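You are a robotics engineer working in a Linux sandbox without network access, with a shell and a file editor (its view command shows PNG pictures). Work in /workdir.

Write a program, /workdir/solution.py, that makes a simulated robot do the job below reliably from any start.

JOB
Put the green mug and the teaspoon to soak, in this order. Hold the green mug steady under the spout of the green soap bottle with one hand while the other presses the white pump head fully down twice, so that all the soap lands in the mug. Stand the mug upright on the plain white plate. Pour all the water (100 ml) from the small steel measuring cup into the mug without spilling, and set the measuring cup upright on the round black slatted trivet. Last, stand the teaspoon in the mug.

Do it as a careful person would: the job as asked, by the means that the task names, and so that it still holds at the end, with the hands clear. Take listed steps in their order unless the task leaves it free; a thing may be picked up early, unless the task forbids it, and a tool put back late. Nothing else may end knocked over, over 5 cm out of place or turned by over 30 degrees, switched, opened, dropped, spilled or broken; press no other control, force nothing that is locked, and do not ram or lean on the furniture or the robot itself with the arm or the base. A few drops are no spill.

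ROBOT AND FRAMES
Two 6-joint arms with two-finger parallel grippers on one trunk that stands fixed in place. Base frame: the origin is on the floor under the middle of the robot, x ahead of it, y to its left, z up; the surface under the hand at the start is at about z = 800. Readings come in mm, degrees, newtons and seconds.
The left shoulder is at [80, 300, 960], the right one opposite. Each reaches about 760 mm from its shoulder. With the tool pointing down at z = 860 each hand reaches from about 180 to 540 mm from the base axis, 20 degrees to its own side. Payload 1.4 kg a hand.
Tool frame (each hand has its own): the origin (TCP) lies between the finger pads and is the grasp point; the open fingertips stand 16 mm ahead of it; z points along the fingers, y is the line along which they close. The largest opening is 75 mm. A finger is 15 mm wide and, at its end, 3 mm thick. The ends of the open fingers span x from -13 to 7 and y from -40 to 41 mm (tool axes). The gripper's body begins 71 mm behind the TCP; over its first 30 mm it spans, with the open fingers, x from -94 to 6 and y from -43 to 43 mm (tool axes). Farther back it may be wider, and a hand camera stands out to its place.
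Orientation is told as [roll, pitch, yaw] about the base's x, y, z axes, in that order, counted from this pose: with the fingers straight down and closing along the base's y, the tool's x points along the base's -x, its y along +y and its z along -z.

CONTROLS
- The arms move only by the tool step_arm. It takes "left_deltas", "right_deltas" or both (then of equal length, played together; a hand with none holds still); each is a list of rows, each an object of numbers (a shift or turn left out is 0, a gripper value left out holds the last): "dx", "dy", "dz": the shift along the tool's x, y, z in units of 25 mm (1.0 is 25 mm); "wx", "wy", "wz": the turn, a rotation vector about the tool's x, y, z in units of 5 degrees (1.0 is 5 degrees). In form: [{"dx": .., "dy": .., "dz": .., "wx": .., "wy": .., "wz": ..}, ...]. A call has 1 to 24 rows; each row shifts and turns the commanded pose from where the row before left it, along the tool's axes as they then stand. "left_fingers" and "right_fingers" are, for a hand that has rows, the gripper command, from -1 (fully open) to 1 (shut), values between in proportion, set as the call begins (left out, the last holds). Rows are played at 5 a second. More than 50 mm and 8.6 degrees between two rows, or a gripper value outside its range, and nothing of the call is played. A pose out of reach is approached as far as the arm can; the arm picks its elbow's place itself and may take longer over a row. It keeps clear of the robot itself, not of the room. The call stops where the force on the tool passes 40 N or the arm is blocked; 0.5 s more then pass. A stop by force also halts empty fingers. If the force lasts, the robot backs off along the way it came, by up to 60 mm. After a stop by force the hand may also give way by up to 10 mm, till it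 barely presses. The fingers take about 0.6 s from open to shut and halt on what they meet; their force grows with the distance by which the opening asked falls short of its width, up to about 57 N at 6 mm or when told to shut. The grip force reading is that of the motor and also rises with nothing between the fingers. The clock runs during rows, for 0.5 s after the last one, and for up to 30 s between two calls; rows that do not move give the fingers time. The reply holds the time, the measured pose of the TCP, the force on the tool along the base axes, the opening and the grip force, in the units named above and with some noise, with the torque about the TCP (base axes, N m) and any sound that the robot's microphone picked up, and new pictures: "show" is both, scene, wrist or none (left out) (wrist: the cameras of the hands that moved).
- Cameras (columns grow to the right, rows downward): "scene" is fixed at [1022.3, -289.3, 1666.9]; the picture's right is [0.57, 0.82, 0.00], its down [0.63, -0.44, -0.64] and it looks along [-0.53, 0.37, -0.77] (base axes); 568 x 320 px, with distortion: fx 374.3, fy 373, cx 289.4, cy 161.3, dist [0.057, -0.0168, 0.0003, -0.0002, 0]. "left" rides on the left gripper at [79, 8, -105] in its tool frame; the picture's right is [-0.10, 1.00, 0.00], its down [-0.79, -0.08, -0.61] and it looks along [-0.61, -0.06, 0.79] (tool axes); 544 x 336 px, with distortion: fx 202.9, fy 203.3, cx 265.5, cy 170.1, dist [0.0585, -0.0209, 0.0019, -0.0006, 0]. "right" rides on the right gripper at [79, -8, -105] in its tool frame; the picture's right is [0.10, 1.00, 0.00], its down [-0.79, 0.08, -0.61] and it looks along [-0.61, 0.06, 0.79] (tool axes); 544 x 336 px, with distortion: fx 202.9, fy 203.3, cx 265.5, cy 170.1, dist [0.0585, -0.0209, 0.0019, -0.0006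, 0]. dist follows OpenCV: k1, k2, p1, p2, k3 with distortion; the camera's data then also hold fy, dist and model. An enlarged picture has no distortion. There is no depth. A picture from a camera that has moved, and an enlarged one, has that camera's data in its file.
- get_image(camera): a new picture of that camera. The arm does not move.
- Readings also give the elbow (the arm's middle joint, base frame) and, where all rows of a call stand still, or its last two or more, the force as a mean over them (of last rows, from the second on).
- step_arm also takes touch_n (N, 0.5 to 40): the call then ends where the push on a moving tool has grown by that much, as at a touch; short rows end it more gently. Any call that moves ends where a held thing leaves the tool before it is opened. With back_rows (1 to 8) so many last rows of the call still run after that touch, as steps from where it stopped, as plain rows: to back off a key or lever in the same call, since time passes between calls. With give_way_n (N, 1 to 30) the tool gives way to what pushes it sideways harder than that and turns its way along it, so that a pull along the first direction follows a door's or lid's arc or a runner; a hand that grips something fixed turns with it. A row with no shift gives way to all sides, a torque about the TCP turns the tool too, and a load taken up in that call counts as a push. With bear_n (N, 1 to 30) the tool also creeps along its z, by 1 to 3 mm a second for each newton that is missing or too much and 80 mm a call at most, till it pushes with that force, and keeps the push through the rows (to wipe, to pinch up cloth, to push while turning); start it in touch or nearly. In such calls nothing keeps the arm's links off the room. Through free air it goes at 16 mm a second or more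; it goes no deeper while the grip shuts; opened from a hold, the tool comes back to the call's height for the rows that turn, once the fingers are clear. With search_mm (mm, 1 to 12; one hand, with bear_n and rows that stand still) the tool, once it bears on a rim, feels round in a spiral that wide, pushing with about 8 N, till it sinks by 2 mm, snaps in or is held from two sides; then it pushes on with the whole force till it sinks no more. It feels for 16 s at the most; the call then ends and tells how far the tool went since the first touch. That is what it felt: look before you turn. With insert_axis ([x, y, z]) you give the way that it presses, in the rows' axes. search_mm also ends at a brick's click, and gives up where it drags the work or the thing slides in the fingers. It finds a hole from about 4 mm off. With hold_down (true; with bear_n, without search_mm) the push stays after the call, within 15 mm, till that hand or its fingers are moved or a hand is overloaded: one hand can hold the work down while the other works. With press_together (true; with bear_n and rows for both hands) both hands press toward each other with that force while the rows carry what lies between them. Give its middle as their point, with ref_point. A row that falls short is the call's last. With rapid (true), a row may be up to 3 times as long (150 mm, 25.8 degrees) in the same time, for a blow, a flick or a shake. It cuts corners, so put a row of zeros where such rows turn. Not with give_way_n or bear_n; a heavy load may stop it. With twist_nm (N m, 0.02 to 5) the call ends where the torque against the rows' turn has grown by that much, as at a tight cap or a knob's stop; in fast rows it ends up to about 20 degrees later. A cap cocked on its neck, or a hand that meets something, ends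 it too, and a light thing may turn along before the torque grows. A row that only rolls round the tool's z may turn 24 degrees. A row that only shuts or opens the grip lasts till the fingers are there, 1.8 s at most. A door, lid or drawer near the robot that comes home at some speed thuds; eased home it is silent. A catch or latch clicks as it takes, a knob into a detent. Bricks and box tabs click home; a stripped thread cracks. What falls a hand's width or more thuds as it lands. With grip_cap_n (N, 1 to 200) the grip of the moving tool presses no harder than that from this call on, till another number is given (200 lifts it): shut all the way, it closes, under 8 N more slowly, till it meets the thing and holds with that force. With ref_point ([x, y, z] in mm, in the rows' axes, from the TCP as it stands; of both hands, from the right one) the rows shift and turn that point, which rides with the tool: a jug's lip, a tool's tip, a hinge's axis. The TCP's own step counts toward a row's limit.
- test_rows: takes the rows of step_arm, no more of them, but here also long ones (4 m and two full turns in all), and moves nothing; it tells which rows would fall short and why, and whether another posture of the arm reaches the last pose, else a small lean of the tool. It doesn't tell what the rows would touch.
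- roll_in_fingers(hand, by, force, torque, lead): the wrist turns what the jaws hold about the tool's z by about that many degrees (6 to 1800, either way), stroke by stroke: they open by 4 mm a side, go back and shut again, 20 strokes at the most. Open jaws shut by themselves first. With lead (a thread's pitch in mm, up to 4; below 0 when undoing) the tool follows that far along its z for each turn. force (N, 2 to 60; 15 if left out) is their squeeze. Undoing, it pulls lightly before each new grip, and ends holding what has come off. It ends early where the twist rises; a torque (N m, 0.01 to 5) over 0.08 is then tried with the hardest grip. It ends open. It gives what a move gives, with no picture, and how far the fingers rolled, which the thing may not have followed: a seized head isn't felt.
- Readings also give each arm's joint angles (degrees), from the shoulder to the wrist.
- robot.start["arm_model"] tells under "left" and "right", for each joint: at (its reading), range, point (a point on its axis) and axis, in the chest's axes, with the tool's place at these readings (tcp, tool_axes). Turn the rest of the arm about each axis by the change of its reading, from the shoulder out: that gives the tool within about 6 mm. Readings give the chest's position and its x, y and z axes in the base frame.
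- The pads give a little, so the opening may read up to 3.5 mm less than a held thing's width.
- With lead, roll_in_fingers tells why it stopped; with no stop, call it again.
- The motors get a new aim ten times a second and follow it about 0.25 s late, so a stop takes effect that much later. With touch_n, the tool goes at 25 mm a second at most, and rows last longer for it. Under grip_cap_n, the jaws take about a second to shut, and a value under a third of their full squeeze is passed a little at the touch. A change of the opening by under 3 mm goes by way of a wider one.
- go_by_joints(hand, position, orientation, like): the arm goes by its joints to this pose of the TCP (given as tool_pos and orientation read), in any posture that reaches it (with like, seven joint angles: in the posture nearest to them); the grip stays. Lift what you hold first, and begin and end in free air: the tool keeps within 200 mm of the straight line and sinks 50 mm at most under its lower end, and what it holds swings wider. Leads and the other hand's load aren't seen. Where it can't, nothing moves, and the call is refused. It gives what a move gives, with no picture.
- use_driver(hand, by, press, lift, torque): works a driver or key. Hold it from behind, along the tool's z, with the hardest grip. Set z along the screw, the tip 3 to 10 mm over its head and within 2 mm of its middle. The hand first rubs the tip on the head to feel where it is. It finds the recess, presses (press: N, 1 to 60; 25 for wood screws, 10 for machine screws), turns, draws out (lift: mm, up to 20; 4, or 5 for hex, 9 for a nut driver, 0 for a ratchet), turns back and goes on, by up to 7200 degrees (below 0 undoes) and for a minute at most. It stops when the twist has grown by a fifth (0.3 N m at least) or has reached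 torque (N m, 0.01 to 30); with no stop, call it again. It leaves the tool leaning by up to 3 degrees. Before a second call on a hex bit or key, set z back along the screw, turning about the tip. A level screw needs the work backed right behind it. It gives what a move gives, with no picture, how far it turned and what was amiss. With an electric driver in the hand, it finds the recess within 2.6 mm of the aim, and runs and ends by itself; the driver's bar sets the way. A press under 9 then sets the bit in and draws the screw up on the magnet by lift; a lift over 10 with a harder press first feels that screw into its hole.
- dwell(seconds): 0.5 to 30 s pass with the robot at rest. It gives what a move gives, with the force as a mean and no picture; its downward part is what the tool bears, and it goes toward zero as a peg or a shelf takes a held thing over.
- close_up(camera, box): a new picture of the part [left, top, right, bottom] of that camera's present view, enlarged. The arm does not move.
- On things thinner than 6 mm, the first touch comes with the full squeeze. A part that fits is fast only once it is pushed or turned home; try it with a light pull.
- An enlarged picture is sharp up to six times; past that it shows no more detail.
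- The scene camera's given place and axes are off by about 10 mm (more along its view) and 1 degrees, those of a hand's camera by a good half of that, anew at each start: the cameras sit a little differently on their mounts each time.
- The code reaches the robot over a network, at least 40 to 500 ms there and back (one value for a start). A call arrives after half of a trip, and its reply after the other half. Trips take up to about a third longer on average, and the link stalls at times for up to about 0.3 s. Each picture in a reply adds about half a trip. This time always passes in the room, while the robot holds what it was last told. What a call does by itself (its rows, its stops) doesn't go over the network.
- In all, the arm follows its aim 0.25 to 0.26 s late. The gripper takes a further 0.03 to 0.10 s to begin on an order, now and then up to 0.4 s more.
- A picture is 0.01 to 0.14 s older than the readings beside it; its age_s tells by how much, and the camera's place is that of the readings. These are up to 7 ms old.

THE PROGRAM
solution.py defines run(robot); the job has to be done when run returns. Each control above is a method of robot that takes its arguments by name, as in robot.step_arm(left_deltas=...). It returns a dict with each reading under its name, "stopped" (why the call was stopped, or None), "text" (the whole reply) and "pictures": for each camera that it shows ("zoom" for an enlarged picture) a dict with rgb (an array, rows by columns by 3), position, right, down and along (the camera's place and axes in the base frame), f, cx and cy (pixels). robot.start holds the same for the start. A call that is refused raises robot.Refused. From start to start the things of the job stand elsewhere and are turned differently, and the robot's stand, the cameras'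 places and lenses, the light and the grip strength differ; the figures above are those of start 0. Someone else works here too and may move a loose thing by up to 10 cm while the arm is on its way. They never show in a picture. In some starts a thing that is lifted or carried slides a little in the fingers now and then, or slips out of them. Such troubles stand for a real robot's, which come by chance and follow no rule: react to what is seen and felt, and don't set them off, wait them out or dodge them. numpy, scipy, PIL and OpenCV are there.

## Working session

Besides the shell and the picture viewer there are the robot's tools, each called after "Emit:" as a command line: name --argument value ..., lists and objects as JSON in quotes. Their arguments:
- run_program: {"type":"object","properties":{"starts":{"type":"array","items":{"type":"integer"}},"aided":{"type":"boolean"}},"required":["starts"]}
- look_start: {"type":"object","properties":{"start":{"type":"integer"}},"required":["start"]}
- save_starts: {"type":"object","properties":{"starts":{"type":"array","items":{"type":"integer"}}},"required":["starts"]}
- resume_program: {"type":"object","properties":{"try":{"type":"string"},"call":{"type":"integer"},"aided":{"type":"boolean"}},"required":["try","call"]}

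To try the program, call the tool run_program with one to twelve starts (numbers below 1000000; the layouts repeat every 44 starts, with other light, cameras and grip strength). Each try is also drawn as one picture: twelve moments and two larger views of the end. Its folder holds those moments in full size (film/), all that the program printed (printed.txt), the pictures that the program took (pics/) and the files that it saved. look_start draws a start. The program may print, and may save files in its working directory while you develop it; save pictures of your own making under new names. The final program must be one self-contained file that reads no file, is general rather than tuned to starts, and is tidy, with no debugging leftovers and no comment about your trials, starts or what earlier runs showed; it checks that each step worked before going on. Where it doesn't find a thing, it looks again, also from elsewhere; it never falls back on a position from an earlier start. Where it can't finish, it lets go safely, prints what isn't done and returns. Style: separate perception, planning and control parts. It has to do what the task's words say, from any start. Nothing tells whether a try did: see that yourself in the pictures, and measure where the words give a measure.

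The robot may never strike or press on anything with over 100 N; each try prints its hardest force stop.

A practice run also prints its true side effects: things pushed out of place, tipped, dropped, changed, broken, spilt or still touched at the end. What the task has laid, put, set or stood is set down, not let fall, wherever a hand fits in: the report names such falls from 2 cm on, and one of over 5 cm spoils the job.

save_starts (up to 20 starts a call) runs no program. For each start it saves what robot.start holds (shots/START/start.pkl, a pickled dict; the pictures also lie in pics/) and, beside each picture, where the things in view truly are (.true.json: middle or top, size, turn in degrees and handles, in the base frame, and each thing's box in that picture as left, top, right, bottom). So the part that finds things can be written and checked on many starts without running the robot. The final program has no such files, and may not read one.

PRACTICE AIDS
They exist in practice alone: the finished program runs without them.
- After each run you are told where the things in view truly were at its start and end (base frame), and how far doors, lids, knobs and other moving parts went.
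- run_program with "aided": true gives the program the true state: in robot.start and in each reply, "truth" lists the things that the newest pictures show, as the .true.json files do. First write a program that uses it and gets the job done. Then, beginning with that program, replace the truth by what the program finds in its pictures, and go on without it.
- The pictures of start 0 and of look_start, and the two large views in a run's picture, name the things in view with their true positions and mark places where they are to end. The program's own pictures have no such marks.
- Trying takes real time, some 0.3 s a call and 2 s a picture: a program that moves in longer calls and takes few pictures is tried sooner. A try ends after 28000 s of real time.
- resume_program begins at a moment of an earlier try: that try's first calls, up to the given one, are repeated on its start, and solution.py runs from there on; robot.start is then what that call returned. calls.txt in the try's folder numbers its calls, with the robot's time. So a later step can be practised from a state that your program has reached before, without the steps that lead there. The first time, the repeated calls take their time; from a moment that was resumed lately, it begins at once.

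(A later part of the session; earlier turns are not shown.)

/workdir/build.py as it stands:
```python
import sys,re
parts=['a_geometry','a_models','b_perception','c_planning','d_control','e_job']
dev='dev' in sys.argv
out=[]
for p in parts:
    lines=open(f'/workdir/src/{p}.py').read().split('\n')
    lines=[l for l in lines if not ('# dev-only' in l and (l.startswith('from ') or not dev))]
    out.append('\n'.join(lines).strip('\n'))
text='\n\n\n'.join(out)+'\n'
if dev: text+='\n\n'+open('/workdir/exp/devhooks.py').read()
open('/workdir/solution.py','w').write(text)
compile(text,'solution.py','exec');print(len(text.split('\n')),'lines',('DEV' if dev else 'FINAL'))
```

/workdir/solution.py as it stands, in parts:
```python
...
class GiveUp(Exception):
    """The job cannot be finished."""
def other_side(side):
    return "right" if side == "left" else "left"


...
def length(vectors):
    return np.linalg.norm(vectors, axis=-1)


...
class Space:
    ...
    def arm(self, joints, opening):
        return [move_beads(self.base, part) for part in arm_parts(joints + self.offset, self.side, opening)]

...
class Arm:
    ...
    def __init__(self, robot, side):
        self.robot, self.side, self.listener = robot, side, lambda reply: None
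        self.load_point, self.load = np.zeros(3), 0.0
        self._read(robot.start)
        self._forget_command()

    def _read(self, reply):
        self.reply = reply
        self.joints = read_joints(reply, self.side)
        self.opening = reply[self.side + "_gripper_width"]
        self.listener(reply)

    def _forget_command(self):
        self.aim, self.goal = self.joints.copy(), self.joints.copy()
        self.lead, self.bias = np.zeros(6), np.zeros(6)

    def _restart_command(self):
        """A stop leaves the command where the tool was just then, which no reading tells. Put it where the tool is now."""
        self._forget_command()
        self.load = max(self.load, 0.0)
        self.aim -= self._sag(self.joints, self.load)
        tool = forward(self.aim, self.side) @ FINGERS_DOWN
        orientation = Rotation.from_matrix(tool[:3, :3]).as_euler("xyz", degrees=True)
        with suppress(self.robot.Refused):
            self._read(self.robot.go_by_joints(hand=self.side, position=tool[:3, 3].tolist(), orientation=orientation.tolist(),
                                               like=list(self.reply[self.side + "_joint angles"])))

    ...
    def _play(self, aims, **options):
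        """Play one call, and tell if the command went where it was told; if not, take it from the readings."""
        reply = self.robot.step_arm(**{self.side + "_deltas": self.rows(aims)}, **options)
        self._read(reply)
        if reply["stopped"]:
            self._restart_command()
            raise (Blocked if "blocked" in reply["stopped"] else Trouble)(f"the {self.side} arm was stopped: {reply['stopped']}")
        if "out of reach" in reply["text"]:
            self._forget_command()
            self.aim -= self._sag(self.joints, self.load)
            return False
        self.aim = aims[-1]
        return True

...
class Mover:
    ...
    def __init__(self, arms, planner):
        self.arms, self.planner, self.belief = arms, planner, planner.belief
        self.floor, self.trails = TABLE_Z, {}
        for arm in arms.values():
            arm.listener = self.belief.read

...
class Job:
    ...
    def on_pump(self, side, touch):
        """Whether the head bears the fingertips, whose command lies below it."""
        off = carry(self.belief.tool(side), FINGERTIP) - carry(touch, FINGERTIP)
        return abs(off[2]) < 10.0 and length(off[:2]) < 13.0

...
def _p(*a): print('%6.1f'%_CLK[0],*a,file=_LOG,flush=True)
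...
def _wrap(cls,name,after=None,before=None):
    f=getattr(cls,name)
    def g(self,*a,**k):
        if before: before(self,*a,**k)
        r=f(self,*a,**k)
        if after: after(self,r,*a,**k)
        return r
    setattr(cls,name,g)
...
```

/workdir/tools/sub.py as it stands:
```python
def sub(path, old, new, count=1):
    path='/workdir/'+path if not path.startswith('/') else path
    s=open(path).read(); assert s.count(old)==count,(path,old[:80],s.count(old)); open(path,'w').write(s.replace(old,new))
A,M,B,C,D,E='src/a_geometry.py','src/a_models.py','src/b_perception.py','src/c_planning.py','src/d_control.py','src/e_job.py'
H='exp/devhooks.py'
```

```bash
cd /workdir && for s in 369 203 205 211; do echo == $s; grep -E -A9 "on_pump" runs/057_start$s/log.txt | grep -v -E "view|check" | cut -c1-170 | head -42; done
```

```text
== 369
 172.0   on_pump True [-0.4  1.   0.5] tilt 74
 177.6       step r 24 [630.6  46.9 979. ] w 0.3 F [-4.  -1.7  0.5] 
 177.6   on_pump True [ 2.1  3.5 -1.4] tilt 74
 179.5       step r 5 [630.5  46.3 982.5] w 0.3 F [0.  0.1 1. ] 
 181.7       step r 7 [627.7  44.7 999.7] w 0.3 F [ 0.2  0.6 -2.7] 
 185.6       step r 5 [626.8  44.9 998.7] w 0.3 F [7.4 2.  0.6] 
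 186.8       step r 2 [629.2  42.  999. ] w 0.3 F [ 4.5  1.2 -0.6] 
 188.0       step r 2 [ 628.3   44.1 1001.1] w 0.3 F [ 7.1  3.3 -0.7] 
 188.0     settled right miss 1.8 W 0.1
--
 208.3   on_pump True [ 0.4  0.1 -0.5] tilt 74
 214.0       step r 24 [631.7  43.5 978.8] w 0.3 F [3.6 2.4 2.7] 
 214.0   on_pump True [ 3.3  0.7 -2.1] tilt 74
 215.9       step r 5 [630.1  43.8 982.6] w 0.3 F [-1.7 -0.6 -0.5] 
 218.1       step r 7 [629.2  41.7 996.7] w 0.3 F [ 0.4  0.4 -2.5] 
 221.8     route right 1 m26 gaps [24.4 60. ] to [-39.  -33.7 100.5  68.2   2.9   2.9]
 227.2       step r 23 [ 227.  -430.3 1130.5] w 0.3 F [3.4 0.8 2. ] 
 229.2       step l 6 [491.6  34.8 924.4] w 8.0 F [ 8.3 -1.  -4.2] 
 229.2 cpu 41.999201029
== 203
 205.9   on_pump True [-0.4 -0.4  3.2] tilt 89
 209.3       step l 24 [ 739.2  -10.  1001.7] w 0.0 F [-3.4  1.4  4.7] stopped in row 11 (left hand): the arm was blocked (hand on something outside); the commanded pose 
 210.5    restart left [ 0.1 -0.2 -0.2 -0.   0.1  0.1] [739.6, -9.3, 1005.8]
 210.5 TROUBLE the left arm was stopped: stopped in row 11 (left hand): the arm was blocked (hand on something outside); the commanded pose is now the measured one
 210.5   on_pump True [ 2.5 -1.3  8.3] tilt 89
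 213.4       step l 8 [ 740.4   -7.5 1005. ] w 0.0 F [ 1.2 -0.7 -2.9] 
 215.9       step l 6 [ 739.6   -7.3 1014.8] w 0.0 F [ 1.9 -0.8 -2.5] 
 221.0       step l 5 [ 739.7   -8.4 1015.4] w 0.0 F [ 4.9 -2.4  0.9] 
 222.7       step l 2 [ 738.8   -9.7 1015.1] w 0.0 F [ 2.7 -1.4 -0.9] 
 224.4       step l 2 [ 739.1   -8.8 1015.3] w 0.0 F [10.8 -4.9 -1.1] 
 226.3       step l 2 [ 739.6   -7.5 1014.6] w 0.0 F [-5.3  2.1 -1. ] 
--
 258.1   on_pump True [0.4 0.7 2.4] tilt 89
 261.6       step l 24 [ 738.6   -8.8 1002.4] w 0.0 F [-6.2  2.4  4.3] stopped in row 11 (left hand): the arm was blocked (hand on something outside); the commanded pose 
 262.7    restart left [-0.   0.7 -0.7 -1.2  0.   0. ] [739.9, -9.5, 1004.2]
 262.7 TROUBLE the left arm was stopped: stopped in row 11 (left hand): the arm was blocked (hand on something outside); the commanded pose is now the measured one
 262.7   on_pump True [ 2.4 -1.6  7.8] tilt 89
 265.5       step l 8 [ 740.5   -8.8 1004.8] w 0.0 F [-0.7  0.6 -1.2] 
 268.0       step l 6 [ 740.    -8.9 1014.7] w 0.0 F [ 0.   0.1 -2.9] 
 271.9     route left 1 m26 gaps [24. 60.] to [ 39.  -33.7 100.5  68.2  -2.9  -2.9]
 276.3       step l 14 [ 615.4  346.8 1144.4] w 0.0 F [-3.  -1.1 -3.4] 
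 280.3       step l 14 [ 229.6  430.8 1131.3] w 0.0 F [-0.1  1.1  2.5] 
 282.8       step r 6 [ 634.4 -118.4  879.9] w 13.5 F [ 4.7  2.9 -3. ] 
 282.8 cpu 38.401951048
== 205
 185.5   on_pump True [ 2.  -0.2  7.4] tilt 81
 188.8       step l 24 [ 516.  -243.3  998.3] w 0.0 F [-10.3  10.4   2. ] stopped in row 12 (left hand): the arm was blocked (hand on something outside); the commanded po
 189.9    restart left [ 0.   0.8 -0.7 -1.4  0.1 -0.1] [518.6, -245.2, 1000.7]
 189.9 TROUBLE the left arm was stopped: stopped in row 12 (left hand): the arm was blocked (hand on something outside); the commanded pose is now the measured one
 189.9   on_pump False [ 3.7 -3.6 11.6] tilt 81
 192.6       step l 8 [ 518.5 -244.7 1001. ] w 0.0 F [0.  0.  1.2] 
 195.0       step l 7 [ 516.4 -243.4 1008.9] w 0.0 F [ 2.9 -2.9 -2.1] 
 199.8       step l 5 [ 516.4 -242.5 1003.9] w 0.0 F [ 6.2 -5.5  0.3] 
 201.7       step l 4 [ 517.  -242.5 1007.6] w 0.0 F [-2.5  1.6 -2.7] 
 203.1       step l 2 [ 516.4 -243.2 1010.1] w 0.0 F [ 3.9 -2.7 -1.3] 
 203.1     settled left miss 0.9 W 0.3
--
 232.9   on_pump True [ 1.2 -1.   8.5] tilt 81
 236.2       step l 24 [ 515.2 -240.1  999. ] w 0.0 F [-13.7  13.1   1.4] stopped in row 12 (left hand): the arm was blocked (hand on something outside); the commanded po
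 237.2    restart left [ 0.1  0.8 -1.  -0.8  0.  -0.1] [518.2, -241.9, 1000.8]
 237.2 TROUBLE the left arm was stopped: stopped in row 12 (left hand): the arm was blocked (hand on something outside); the commanded pose is now the measured one
 237.2   on_pump False [ 2.9 -0.4 11.3] tilt 81
 239.7       step l 7 [ 515.6 -243.2 1001.6] w 0.0 F [-6.7  6.2  0.3] 
 242.2       step l 7 [ 515.5 -242.8 1012.2] w 0.0 F [-1.8  1.8 -1.9] 
 245.9     route left 1 m26 gaps [24.1 60. ] to [ 39.  -33.7 100.5  68.2  -2.9  -2.9]
 250.2       step l 16 [ 587.3  184.  1128.5] w 0.0 F [ 7.5 -0.3  3.4] 
 254.4       step l 16 [ 228.3  427.  1129.4] w 0.0 F [0.  1.7 3.7] 
 256.7       step r 6 [ 415.  -288.9  890.9] w 6.3 F [ 4.9 -0.5 -3.1] 
 256.7 cpu 41.820453146
== 211
 296.2   on_pump True [ 2.  -1.6 -0.1] tilt 81
 299.4       step r 24 [ 743.9  -88.5 1006.8] w 0.0 F [-15.1  -3.2   3.7] stopped in row 12 (right hand): the arm was blocked (hand on something outside); the commanded p
 300.5    restart right [-0.   0.9 -1.1 -0.6  0.1 -0.1] [746.5, -87.9, 1007.1]
 300.5 TROUBLE the right arm was stopped: stopped in row 12 (right hand): the arm was blocked (hand on something outside); the commanded pose is now the measured one
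 300.5   on_pump True [6.7 1.8 2.2] tilt 81
 303.1       step r 8 [ 743.7  -90.2 1008.9] w 0.0 F [ 1.2  0.3 -0.8] 
 305.4       step r 6 [ 742.2  -90.7 1023.7] w 0.0 F [ 0.6  0.4 -2.6] 
 310.0       step r 5 [ 742.8  -90.6 1019. ] w 0.0 F [7.2 1.8 0.9] 
 311.9       step r 4 [ 742.1  -88.6 1022.6] w 0.0 F [-1.7  0.  -2.4] 
 313.3       step r 2 [ 742.5  -90.9 1023.4] w 0.0 F [-2.2 -0.2 -1.5] 
 314.8       step r 2 [ 742.3  -88.5 1026.8] w 0.0 F [-3.1  0.2 -1.4] 
--
 411.9   on_pump True [ 0.4  0.7 -0.5] tilt 81
 417.7       step r 24 [ 741.7  -88.4 1003.7] w 0.0 F [1.2 0.  2.6] 
 417.7   on_pump True [ 1.6  0.2 -2.4] tilt 81
 419.8       step r 5 [ 741.3  -87.4 1008.6] w 0.0 F [-3.2 -0.8  0.3] 
 422.2       step r 7 [ 740.8  -87.7 1021.8] w 0.0 F [ 0.   0.1 -3. ] 
 426.0     route right 1 m26 gaps [11.2 60. ] to [-39.  -33.7 100.5  68.2   2.9   2.9]
 431.7       step r 23 [ 229.8 -429.7 1130.9] w 0.0 F [2.3 1.  2.6] 
 433.8       step l 5 [645.  -95.9 890.5] w 13.7 F [ 9.1 -5.  -5.2] 
 433.8 cpu 60.547870814999996
```

```bash
cd /workdir && grep -h "on_pump" runs/0[45]*/log.txt | sed -E 's/.*on_pump (True|False) \[ *([-0-9.]+) +([-0-9.]+) +([-0-9.]+) *\] tilt ([0-9]+)/\1 \2 \3 \4 \5/' | python3 -c "
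import sys,numpy as np
R=[l.split() for l in sys.stdin];A=np.array([[float(x) for x in r[1:]] for r in R])
print(len(A),np.percentile(A[:,2],[0,1,5,50,95,99,100]),np.percentile(np.hypot(A[:,0],A[:,1]),[50,95,99,100]))
print([r for r in R if r[0]=='False'][:20])"; grep -n "TROUBLE" runs/057_start211/log.txt | cut -c1-100; awk '$1>150 && $1<300' runs/057_start211/log.txt | grep -v -E "view " | cut -c1-150 | head -90
```

```text
632 [-4.9   -3.369 -1.3    1.2    5.48   8.238 11.6  ] [ 2.12367475  5.72328471  7.08258679 10.33682737]
[['False', '3.7', '-3.6', '11.6', '81'], ['False', '2.9', '-0.4', '11.3', '81']]
201: 300.5 TROUBLE the right arm was stopped: stopped in row 12 (right hand): the arm was blocked (h
232: 337.4 TROUBLE something holds the left hand up
249: 363.7 TROUBLE something holds the left hand up
 151.2       step r 5 [385.1  67.  937.5] w 6.2 F [ 2.4  2.  -1.9] 
 152.7       step r 2 [384.8  63.7 934.6] w 6.2 F [ 0.3  1.8 -3.1] 
 152.7     settled right miss 1.9 W 3.1
 153.9   check right {'mug': True} | mug err[ 1 -1  3] y-1 tilt 2/3
 157.4       step r 6 [387.6  65.1 916.7] w 6.2 F [ 1.3  3.  -0.7] 
 158.8       step r 2 [385.5  65.7 912.5] w 6.2 F [-4.3 -8.5 -3. ] 
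 160.7       step r 4 [388.2  66.3 917.4] w 6.2 F [ 2.3  2.1 -4.3] 
 162.1       step r 2 [384.6  64.3 912.6] w 6.2 F [ 2.2  3.3 -3.1] 
 162.1     settled right miss 2.5 W 3.2
 166.4       step r 16 [385.1  63.  905.7] w 6.2 F [-2.6 -2.2  6.5] 
 168.2       step r 4 [385.5  63.2 906.2] w 6.2 F [-1.7 -0.2  5.8] 
 170.8 MOVED mug [ 3.  1. -1.] 0.0
 170.8       step r 6 [387.   64.3 899.8] w 34.3 F [-0.5 -0.8  2.5] 
 173.5       step r 8 [388.2  63.7 947.1] w 34.3 F [ 0.2  0.3 -1.3] 
 174.8     route right 1 m26 gaps [30.5 60. ] to [-39.  -33.7 100.5  68.2   2.9   2.9]
 183.1       step r 21 [ 229.9 -429.5 1127.6] w 34.3 F [ 2.3 -0.8  3.3] 
 185.3       step l 6 [ 229.5  428.8 1130.2] w 44.1 F [ 0.6 -0.8 -0.1] 
 185.3     route left 2 m26 gaps [60.  24.4] to [-63.2  26.2 101.2  60.8  63.6  97.6]
 190.2       step l 18 [384.5  90.6 971.5] w 44.1 F [ 0.2  4.5 -0.2] 
 191.4   check left {'mug': True} | mug err[ 1 -1  1] y-1 tilt 0/0
 194.8       step l 5 [365.6  41.3 959.7] w 44.1 F [0.6 5.6 0.4] 
 196.9       step l 5 [332.4  48.5 908.4] w 44.1 F [0.8 1.3 2. ] 
 196.9 PICK mug left 3 [19.9 20.7 23.7] [ 0. -0. -0.]
 198.2   check left {'mug': True} | mug err[1 0 2] y-1 tilt 0/0
 201.2       step l 4 [335.8  53.  903.3] w 44.1 F [-1.5 -5.   1.1] 
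 201.2     settled left miss 0.8 W 0.1
 202.5   check left {'mug': True} | mug err[2 0 2] y-1 tilt 0/0
 206.0       step l 6 [335.8  53.9 863.1] w 44.1 F [-0.6  0.2  0.7] 
 206.0     settled left miss 1.4 W 0.1
 207.2   check left {'mug': True} | mug err[1 0 2] y0 tilt 0/0
 210.3       step l 4 [334.4  56.2 862.2] w 44.1 F [0.4 4.2 1. ] 
 211.7       step l 2 [336.4  52.7 861.5] w 44.1 F [-1.3  3.   0.2] 
 211.7     settled left miss 1.0 W 0.1
 213.9       step l 6 [336.7  51.6 861.4] w 13.7 F [-1.   3.5  0.6] 
 216.2       step l 6 [336.2  53.7 864.7] w 13.7 F [ 0.3 -2.4 -5.4] 
 218.8       step l 8 [336.4  54.7 912.4] w 13.7 F [ 0.5 -2.8 -5.2] 
 220.1   check left {'mug': True} | mug err[1 1 2] y0 tilt 1/1
 220.1     route left 4 m26 gaps [41.5 22.8] to [-30.   69.1  39.6   4.7 -22.2 -10.2]
 228.0       step l 14 [394.9  80.7 888.6] w 13.7 F [ 1.3 -4.6 -4. ] 
 231.9       step l 14 [473.  143.4 920.7] w 13.7 F [ 2.  -2.  -5.2] 
 235.6       step l 13 [588.1  11.3 918.6] w 13.7 F [-6.8  3.4 -2.3] 
 237.8       step l 6 [595. -29. 916.] w 13.7 F [-6.1  4.1 -2.5] 
 239.1   check left {'bottle': True} | bottle err[ 2 -1  0] y0 tilt 0/0
 243.2       step l 9 [ 592.  -100.1  911.1] w 13.7 F [-0.3  0.8 -2.7] 
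 246.5       step l 11 [ 650.3 -106.2  905.6] w 13.7 F [-13.3   7.5  -2.5] 
 246.5 BROUGHT mug SoapStation () 22 11.3
 247.8   check left {'mug': True, 'bottle': True} | mug err[1 1 1] y0 tilt 0/1 | bottle err[ 2 -1  0] y0 tilt 0/0
 251.2       step l 5 [663.3 -93.1 905. ] w 13.7 F [-10.1   4.4  -1.4] 
 252.6       step l 2 [663.5 -92.3 905. ] w 13.7 F [ 2.5 -2.7 -3.7] 
 254.1       step l 2 [660.4 -89.1 886.3] w 13.7 F [-1.1  1.2 -2.7] 
 255.9       step l 4 [661.7 -92.9 901.7] w 13.7 F [-0.7  0.6 -4.4] 
 255.9     settled left miss 3.0 W 3.2
 257.2   check left {'mug': True, 'bottle': True} | mug err[1 0 1] y0 tilt 0/0 | bottle err[ 2 -1  0] y0 tilt 0/0
 262.3       step r 6 [ 228.7 -427.8 1126.1] w 0.0 F [ 0.5 -1.3  2.2] 
 262.3     route right 1 m26 gaps [60.  14.8] to [ 10.9  56.5  51.2 -13.9  24.4 -13.8]
 268.0       step r 23 [ 742.5  -88.5 1028.6] w 0.0 F [-14.6  -2.8  -0.6] 
 269.3   check right {'mug': True, 'bottle': True} | mug err[2 0 1] y0 tilt 0/0 | bottle err[ 2 -1  0] y0 tilt 0/0
 272.6       step r 5 [ 742.6  -87.8 1019.8] w 0.0 F [-1.3 -0.6  0.8] 
 274.5       step r 4 [ 742.2  -90.6 1018.9] w 0.0 F [ 2.3 -0.2 -0.6] 
 276.4       step r 4 [ 742.4  -87.9 1027.8] w 0.0 F [-5.5 -1.1 -1.1] 
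 278.2       step r 4 [ 743.3  -89.9 1024.4] w 0.0 F [6.7 0.1 0.9] 
 278.2     settled right miss 1.6 W -0.1
 279.5   check right {'mug': True, 'bottle': True} | mug err[1 0 1] y0 tilt 0/0 | bottle err[2 0 0] y0 tilt 0/0
 282.8       step r 5 [ 742.3  -90.9 1009. ] w 0.0 F [-2.  -0.6 -0.4] 
 284.7       step r 4 [ 742.7  -87.6 1017.2] w 0.0 F [-6.5 -1.2 -2.9] 
 286.6       step r 4 [ 741.4  -89.3 1009.5] w 0.0 F [ 4.4  0.3 -1.9] 
 288.1       step r 2 [ 742.6  -91.3 1011.6] w 0.0 F [-6.8  0.4 -1.6] 
 288.1     settled right miss 3.5 W 0.1
 289.4   check left {'mug': True, 'bottle': True} | mug err[1 0 1] y0 tilt 0/0 | bottle err[ 2 -1  0] y0 tilt 0/0
 293.9       step r 10 [ 743.4  -90.1 1006.4] w 0.0 F [-6.7 -0.9  0. ] 
 296.2       step r 6 [ 743.7  -91.  1005.2] w 0.0 F [3.4 1.3 2.7] 
 296.2   on_pump True [ 2.  -1.6 -0.1] tilt 81
 299.4       step r 24 [ 743.9  -88.5 1006.8] w 0.0 F [-15.1  -3.2   3.7] stopped in row 12 (right hand): the arm was blocked (hand on something outsi
```

```bash
cd /workdir && awk '$1>314 && $1<412' runs/057_start211/log.txt | grep -v -E "view " | cut -c1-150 | head -90; python3 - <<'E'
import glob,re,numpy as np
# distribution of settle outcomes and nudge counts
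m=[];
for f in glob.glob('/workdir/runs/05[3-5]_*/log.txt'):
    for l in open(f):
        g=re.search(r'settled (\w+) miss ([\d.]+)',l)
        if g: m.append(float(g.group(2)))
m=np.array(m);print(len(m),np.percentile(m,[50,90,99,99.9]),(m>5).sum(),(m>9).sum())
E
```

```text
 314.8       step r 2 [ 742.3  -88.5 1026.8] w 0.0 F [-3.1  0.2 -1.4] 
 314.8     settled right miss 1.7 W -0.1
 316.1   check right {'mug': True, 'bottle': True} | mug err[2 0 0] y0 tilt 3/4 | bottle err[ 2 -1  0] y0 tilt 0/0
 319.6       step r 6 [ 742.3  -89.2 1010.6] w 0.0 F [4.9 0.4 0.4] 
 321.1       step r 2 [ 741.2  -89.  1010.3] w 0.0 F [ 4.5 -0.2  1.1] 
 322.5       step r 2 [ 743.2  -91.9 1016.5] w 0.0 F [-0.4  0.5 -0.7] 
 324.4       step r 4 [ 742.2  -87.5 1016.3] w 0.0 F [-0.9 -0.4  1. ] 
 324.4     settled right miss 2.7 W -0.2
 325.6   check left {'mug': True, 'bottle': True} | mug err[1 0 1] y1 tilt 2/4 | bottle err[ 2 -1  0] y0 tilt 0/0
 328.2   check left {'mug': True, 'bottle': True} | mug err[1 0 1] y1 tilt 2/4 | bottle err[ 2 -1  0] y0 tilt 0/0
 331.7       step l 5 [656.2 -89.7 882.1] w 13.7 F [-10.7   3.9  -0.2] 
 333.7       step l 5 [657.8 -88.1 883.4] w 13.7 F [-12.1   5.7  -2.9] 
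 335.6       step l 4 [660.  -91.7 887.9] w 13.7 F [ 8.5 -3.8 -2.7] 
 337.4       step l 4 [659.9 -92.2 888.5] w 13.7 F [ 3.7 -2.1 -4.2] 
 337.4     settled left miss 11.8 W 7.0
 337.4 TROUBLE something holds the left hand up
 337.4 RECOVER 55
 339.6       step r 6 [ 741.6  -87.5 1015.5] w 19.9 F [-4.6 -0.2  0. ] 
 342.0       step r 6 [ 741.3  -87.5 1046.6] w 19.9 F [-2.5 -0.8 -1.8] 
 342.0     route right 1 m26 gaps [22.3 60. ] to [-39.  -33.7 100.5  68.2   2.9   2.9]
 350.4       step r 23 [ 228.8 -430.8 1133. ] w 19.9 F [ 1.   1.7 -0.2] 
 350.4     route left 1 m26 gaps [ 7.8 23. ] to [-29.3  65.7  46.1   1.1 -23.6 -10. ]
 353.1       step l 8 [647.3 -91.7 882.6] w 13.7 F [ 8.6 -2.8 -2.2] 
 353.1 BROUGHT mug SoapStation () 142 10.6
 354.3   check left {'mug': True, 'bottle': True} | mug err[1 0 0] y0 tilt 3/4 | bottle err[ 2 -1  0] y0 tilt 0/0
 357.8       step l 5 [649.9 -85.1 880.8] w 13.7 F [-1.6  1.2 -1.1] 
 360.0       step l 5 [650.3 -83.5 882.1] w 13.7 F [-16.7   9.5  -2.5] 
 361.8       step l 4 [650.  -86.5 883.4] w 13.7 F [-4.9  2.3 -3.9] 
 363.7       step l 4 [653.8 -85.3 886.8] w 13.7 F [ 1.4 -1.2 -5.1] 
 363.7     settled left miss 14.0 W 6.6
 363.7 TROUBLE something holds the left hand up
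 363.7 RECOVER 57
 363.7     route left 1 m26 gaps [ 8.7 23. ] to [-29.3  65.   48.4  -1.5 -24.1  -9.5]
 368.6       step l 6 [646.5 -90.6 881.6] w 13.7 F [ 2.7 -0.4 -2.9] 
 368.6 BROUGHT mug SoapStation () 142 10.6
 369.9   check left {'mug': True, 'bottle': True} | mug err[1 0 0] y1 tilt 2/3 | bottle err[ 2 -1  0] y0 tilt 0/0
 373.5       step l 5 [648.7 -85.6 880.7] w 13.7 F [-7.7  3.4 -1.7] 
 375.6       step l 5 [650.8 -83.  882.4] w 13.7 F [-5.4  1.6 -2.5] 
 377.4       step l 4 [651.  -85.7 882.2] w 13.7 F [ 4.1 -2.1 -3.5] 
 379.3       step l 4 [654.4 -87.  893. ] w 13.7 F [-6.6  2.6 -3.9] 
 379.3     settled left miss 7.5 W 6.3
 380.6   check left {'mug': True, 'bottle': True} | mug err[1 0 1] y1 tilt 1/2 | bottle err[ 2 -1  0] y0 tilt 0/0
 384.7       step r 6 [ 226.6 -431.  1131.2] w 0.0 F [ 1.3 -0.6  2.8] 
 384.7     route right 1 m26 gaps [60.  12.7] to [ 12.5  53.7  56.6 -16.8  16.8 -15. ]
 390.4       step r 23 [ 739.3  -87.6 1037.3] w 0.0 F [-10.2  -2.3  -0.7] 
 391.7   check right {'mug': True, 'bottle': True} | mug err[2 1 1] y1 tilt 0/2 | bottle err[ 2 -1  0] y0 tilt 0/0
 395.1       step r 5 [ 740.8  -87.2 1033.8] w 0.0 F [ 1.1 -1.   1. ] 
 396.9       step r 4 [ 741.1  -89.8 1024.3] w 0.0 F [1.  0.2 3.5] 
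 398.4       step r 2 [ 740.2  -88.  1023.9] w 0.0 F [-9.3 -2.  -0.6] 
 399.9       step r 2 [ 740.4  -87.7 1024.1] w 0.0 F [-6.7 -2.2 -0.6] 
 399.9     settled right miss 2.4 W -0.0
 401.1   check right {'mug': True, 'bottle': True} | mug err[1 0 1] y1 tilt 1/1 | bottle err[ 2 -1  0] y0 tilt 0/0
 404.6       step r 5 [ 740.5  -88.1 1015.8] w 0.0 F [1.3 0.5 2.2] 
 404.6     settled right miss 0.8 W -0.0
 405.8   check left {'mug': True, 'bottle': True} | mug err[1 0 1] y0 tilt 0/1 | bottle err[ 2 -1  0] y0 tilt 0/0
 409.6       step r 6 [ 741.1  -88.  1008.6] w 0.0 F [ 0.9 -0.1  2.4] 
 411.9       step r 6 [ 741.   -87.9 1005.7] w 0.0 F [-5.4 -1.2  2.3] 
 411.9   on_pump True [ 0.4  0.7 -0.5] tilt 81
1095 [1.4   2.16  4.7   7.553] 4 1
```

```bash
cd /workdir && PYTHONPATH=tools:$PYTHONPATH python3 - <<'E'
from sub import *
sub(D,'''        self.robot, self.side, self.listener = robot, side, lambda reply: None
''','''        self.robot, self.side, self.partner, self.listener = robot, side, None, lambda reply: None
''')
sub(D,'''    def _restart_command(self):
        """A stop leaves the command where the tool was just then, which no reading tells. Put it where the tool is now."""
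        self._forget_command()
''','''    def restart_command(self, reply):
        """A stop of either arm leaves the command where the tool was just then, which no reading tells. Put it where the tool is now."""
        self._read(reply)
        self._forget_command()
''')
sub(D,'''like=list(self.reply[self.side + "_joint angles"])))''','''like=list(reply[self.side + "_joint angles"])))''')
sub(D,'''        self._read(reply)
        if reply["stopped"]:
            self._restart_command()
            raise (Blocked if "blocked" in reply["stopped"] else Trouble)(f"the {self.side} arm was stopped: {reply['stopped']}")
''','''        if reply["stopped"]:
            self.restart_command(reply)
            self.partner.restart_command(self.reply)
            raise (Blocked if "blocked" in reply["stopped"] else Trouble)(f"the {self.side} arm was stopped: {reply['stopped']}")
        self._read(reply)
''')
sub(D,'''        for arm in arms.values():
            arm.listener = self.belief.read''','''        for side, arm in arms.items():
            arm.partner, arm.listener = arms[other_side(side)], self.belief.read''')
sub(E,'''        return abs(off[2]) < 10.0 and length(off[:2]) < 13.0''','''        return -10.0 < off[2] < 14.0 and length(off[:2]) < 13.0''')
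E
grep -n "\.reply" src/*.py
python3 build.py dev && cat >> solution.py <<'E'

MAX_LAG = 400.0
_pump0 = Job.pump_soap
def _pump(self, side, station, way):
    _pump0(self, side, station, way)
    raise GiveUp('test over')
Job.pump_soap = _pump
Job.wind_up = lambda s: s.steps.clear()
def _rs(s, r, reply): _p('   restart', s.side, s.joints - s.goal, reply[s.side + '_tool_pos'], s.reply[s.side + '_tool_pos'], 'refused' * (s.reply is reply))
_wrap(Arm, 'restart_command', _rs)
E
```

```text
src/d_control.py:26:        self.reply = reply
src/d_control.py:65:            self.partner.restart_command(self.reply)
2620 lines DEV
```

Emit:
run_program --starts '[203,211]' --aided true

```text
start 203: the program ran to its end; ended at 291 s after 216 calls; force stops 0; side effects: stored mug is still touched; picture: runs/058_start203/film.png
truly, at the start (base frame, mm): mug middle [591.0, -179.0, 847.0], turned -147.0 degrees; soap pump middle [756.0, -22.0, 965.0], slid to -0.0 (shut 0.0, open 13.0); side plate middle [779.0, -288.0, 810.0], turned -72.0 degrees; measuring cup middle [446.0, 45.0, 826.0], turned -148.0 degrees; trivet middle [771.0, 177.0, 809.0], turned 135.0 degrees; teaspoon middle [566.0, 192.0, 807.0], turned -157.0 degrees; measuring jug middle [658.0, 375.0, 872.0], turned 95.0 degrees
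truly, at the end (base frame, mm): mug middle [664.0, -98.0, 851.0], turned -147.0 degrees; soap pump middle [759.0, -24.0, 965.0], slid to -0.0 (shut 0.0, open 13.0); side plate middle [779.0, -288.0, 810.0], turned -72.0 degrees; measuring cup middle [446.0, 45.0, 826.0], turned -148.0 degrees; trivet middle [771.0, 177.0, 809.0], turned 135.0 degrees; teaspoon middle [566.0, 192.0, 807.0], turned -157.0 degrees; soap bottle middle [767.0, -16.0, 866.0], turned 46.0 degrees; small tray middle [1019.0, -5.0, 810.0], turned 135.0 degrees; plastic cup middle [1058.0, -36.0, 841.0], turned 110.0 degrees
truly, parts that move: soap pump slides from 0 (shut) to 13 (open) mm: -0 at the start, -0 to 2.6 on the way, -0 at the end
Giving up: test over
All steps done.
In doubt: the fingers left the pump head during a stroke, so it may not have gone fully down

start 211: the program ran to its end; ended at 447 s after 336 calls; force stops 0; side effects: stored mug is still touched; picture: runs/058_start211/film.png
truly, at the start (base frame, mm): mug middle [580.0, -216.0, 847.0], turned -132.0 degrees; soap pump middle [756.0, -93.0, 965.0], slid to -0.0 (shut 0.0, open 13.0); side plate middle [785.0, -382.0, 810.0], turned -23.0 degrees; measuring cup middle [403.0, -39.0, 826.0], turned 176.0 degrees; trivet middle [815.0, 138.0, 809.0], turned 59.0 degrees; teaspoon middle [531.0, 77.0, 807.0], turned 39.0 degrees; measuring jug middle [658.0, 304.0, 872.0], turned 95.0 degrees; soap bottle middle [764.0, -85.0, 866.0], turned 45.0 degrees
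truly, at the end (base frame, mm): mug middle [680.0, -139.0, 851.0], turned 130.0 degrees; soap pump middle [756.0, -93.0, 965.0], slid to -0.0 (shut 0.0, open 13.0); side plate middle [785.0, -382.0, 810.0], turned -23.0 degrees; measuring cup middle [403.0, -39.0, 826.0], turned 176.0 degrees; trivet middle [815.0, 138.0, 809.0], turned 59.0 degrees; teaspoon middle [531.0, 77.0, 807.0], turned 39.0 degrees; soap bottle middle [763.0, -85.0, 866.0], turned 45.0 degrees; small tray middle [1019.0, -76.0, 810.0], turned 135.0 degrees; measuring jug middle [658.0, 304.0, 872.0], turned 95.0 degrees; plastic cup middle [1058.0, -106.0, 841.0], turned 110.0 degrees
truly, parts that move: soap pump slides from 0 (shut) to 13 (open) mm: -0 at the start, -0 to 2 on the way, -0 at the end
soap in the mug: the left arm was stopped: stopped in row 8 (left hand): the held thing left the tool; the commanded pose is now the measured one
Giving up: test over
All steps done.
```

```bash
cd /workdir && for s in 203 211; do echo == $s; grep -E -B2 -A12 "restart" runs/058_start$s/log.txt | grep -v -E "view" | cut -c1-170 | head -64; done
```

```text
== 203
 211.8   on_pump True [1.5 0.5 9.3] tilt 89
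 215.2       step l 24 [ 738.1   -9.6 1004.3] w 0.0 F [-7.8  3.9  3.6] stopped in row 11 (left hand): the arm was blocked (hand on something outside); the commanded pose 
 216.3    restart left [ 0.1  0.6 -0.7 -0.4 -0.1  0. ] [738.1, -9.6, 1004.3] [739.7, -9.4, 1004.5] 
 217.5    restart right [-0.1 -0.1 -0.  -0.3  0.1 -0. ] [638.4, -109.2, 879.7] [639.6, -109.3, 881.6] 
 217.5 TROUBLE the left arm was stopped: stopped in row 11 (left hand): the arm was blocked (hand on something outside); the commanded pose is now the measured one
 217.5   on_pump False [ 3.  -1.  15.4] tilt 89
 220.4       step l 8 [ 740.3   -8.5 1004. ] w 0.0 F [-4.1  1.9 -0.1] 
 222.8       step l 6 [ 739.8   -9.  1010.6] w 0.0 F [-2.3  0.4 -2.3] 
 224.2   check left {'mug': True, 'bottle': True} | mug err[ 1 -1  1] y0 tilt 3/4 | bottle err[1 1 0] y0 tilt 0/0
 227.9       step l 4 [ 740.8   -7.4 1016.5] w 0.0 F [ 6.1 -3.7 -2.1] 
 229.6       step l 2 [ 740.2   -7.7 1018.5] w 0.0 F [ 9.1 -5.  -0.6] 
 231.3       step l 2 [ 740.    -6.4 1018.7] w 0.0 F [ 0.8 -0.7 -2. ] 
 232.9       step l 2 [ 740.6   -6.8 1028.4] w 0.0 F [-3.9  1.2 -1. ] 
 235.3       step l 5 [ 739.7   -7.6 1020.7] w 0.0 F [ 3.6 -1.6  0. ] 
--
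 265.1   on_pump True [ 1.3 -0.   1.8] tilt 89
 268.6       step l 24 [ 738.6   -7.8 1002.6] w 0.0 F [-14.6   6.    3. ] stopped in row 11 (left hand): the arm was blocked (hand on something outside); the commanded po
 269.7    restart left [ 0.1  0.7 -0.8 -0.9 -0.1  0. ] [738.6, -7.8, 1002.6] [740.2, -8.0, 1004.1] 
 270.8    restart right [ 0.  -0.2  0.   0.1 -0.  -0. ] [637.1, -112.0, 879.2] [636.8, -111.9, 880.3] 
 270.8 TROUBLE the left arm was stopped: stopped in row 11 (left hand): the arm was blocked (hand on something outside); the commanded pose is now the measured one
 270.8   on_pump True [ 1.1 -1.4  6. ] tilt 89
 273.8       step l 8 [ 741.2   -7.3 1005.3] w 0.0 F [-5.8  1.5 -0.3] 
 276.3       step l 6 [ 742.1   -7.3 1016.3] w 0.0 F [ 0.9 -0.4 -2.2] 
 280.2     route left 1 m26 gaps [24.1 60. ] to [ 39.  -33.7 100.5  68.2  -2.9  -2.9]
 284.3       step l 14 [ 616.1  350.2 1149.6] w 0.0 F [10.1 -0.1  4.5] 
 288.3       step l 14 [ 229.1  427.3 1129.9] w 0.0 F [-0.1  0.2  0.8] 
 290.8       step r 6 [ 627.3 -122.3  880.7] w 13.5 F [ 6.9  1.5 -4.7] 
 290.8 cpu 45.42309842
== 211
 224.4       step l 6 [346.5  58.  865.5] w 13.7 F [-1.  -1.6 -2.9] 
 227.4       step l 8 [350.6  59.3 921.5] w 0.0 F [-0.2 -0.4 -0.4] stopped in row 8 (left hand): the held thing left the tool; the commanded pose is now the measured one
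 228.4    restart left [-0.1 -0.4 -0.  -0.5  2.6 -0.8] [350.6, 59.3, 921.5] [355.6, 59.8, 930.2] 
 229.3    restart right [0. 0. 0. 0. 0. 0.] [230.3, -429.9, 1125.6] [230.3, -429.9, 1125.6] 
 229.3 TROUBLE the left arm was stopped: stopped in row 8 (left hand): the held thing left the tool; the commanded pose is now the measured one
 229.3 RECOVER 33
 231.5       step l 6 [355.3  62.  930.9] w 19.9 F [-0.7  1.  -1.3] 
 234.4       step l 8 [352.1  60.4 981.7] w 19.9 F [-0.6  1.  -1.4] 
 234.4     route left 1 m26 gaps [60. 60.] to [ 39.  -33.7 100.5  68.2  -2.9  -2.9]
 239.2       step l 19 [ 229.6  428.5 1130.6] w 19.9 F [ 1.3 -2.1  1.8] 
 239.2     route right 1 m26 gaps [59.8 60. ] to [-39.  -33.7 100.5  68.2   2.9   2.9]
 241.1       step r 4 [ 229.3 -429.8 1131.1] w 33.5 F [ 0.3 -0.3 -0.5] 
 241.1    find scene mug True 0.78/1.0 err[ 1 -2  0] y0 tilt 0/0
 241.1 look_at [399.6  83.4 800. ]
 241.1     route left 1 m26 gaps [60.  38.3] to [-14.7  30.6  89.8  37.8 -37.7 -57.2]
 251.7       step l 22 [488.2 112.9 897.1] w 19.9 F [-2.5  0.4  1.9] 
```

```bash
cd /workdir && python3 build.py final && python3 tools/unused.py; grep -n -E "dev-only|TODO|debug|start [0-9]+|run [0-9]+|trial|open\(|pickle" solution.py | head; awk '{ if (length($0)>150) c++ } END {print c+0, "long lines"}' solution.py; cp solution.py exp/final_059.py
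```

```text
2516 lines FINAL
0 long lines
```

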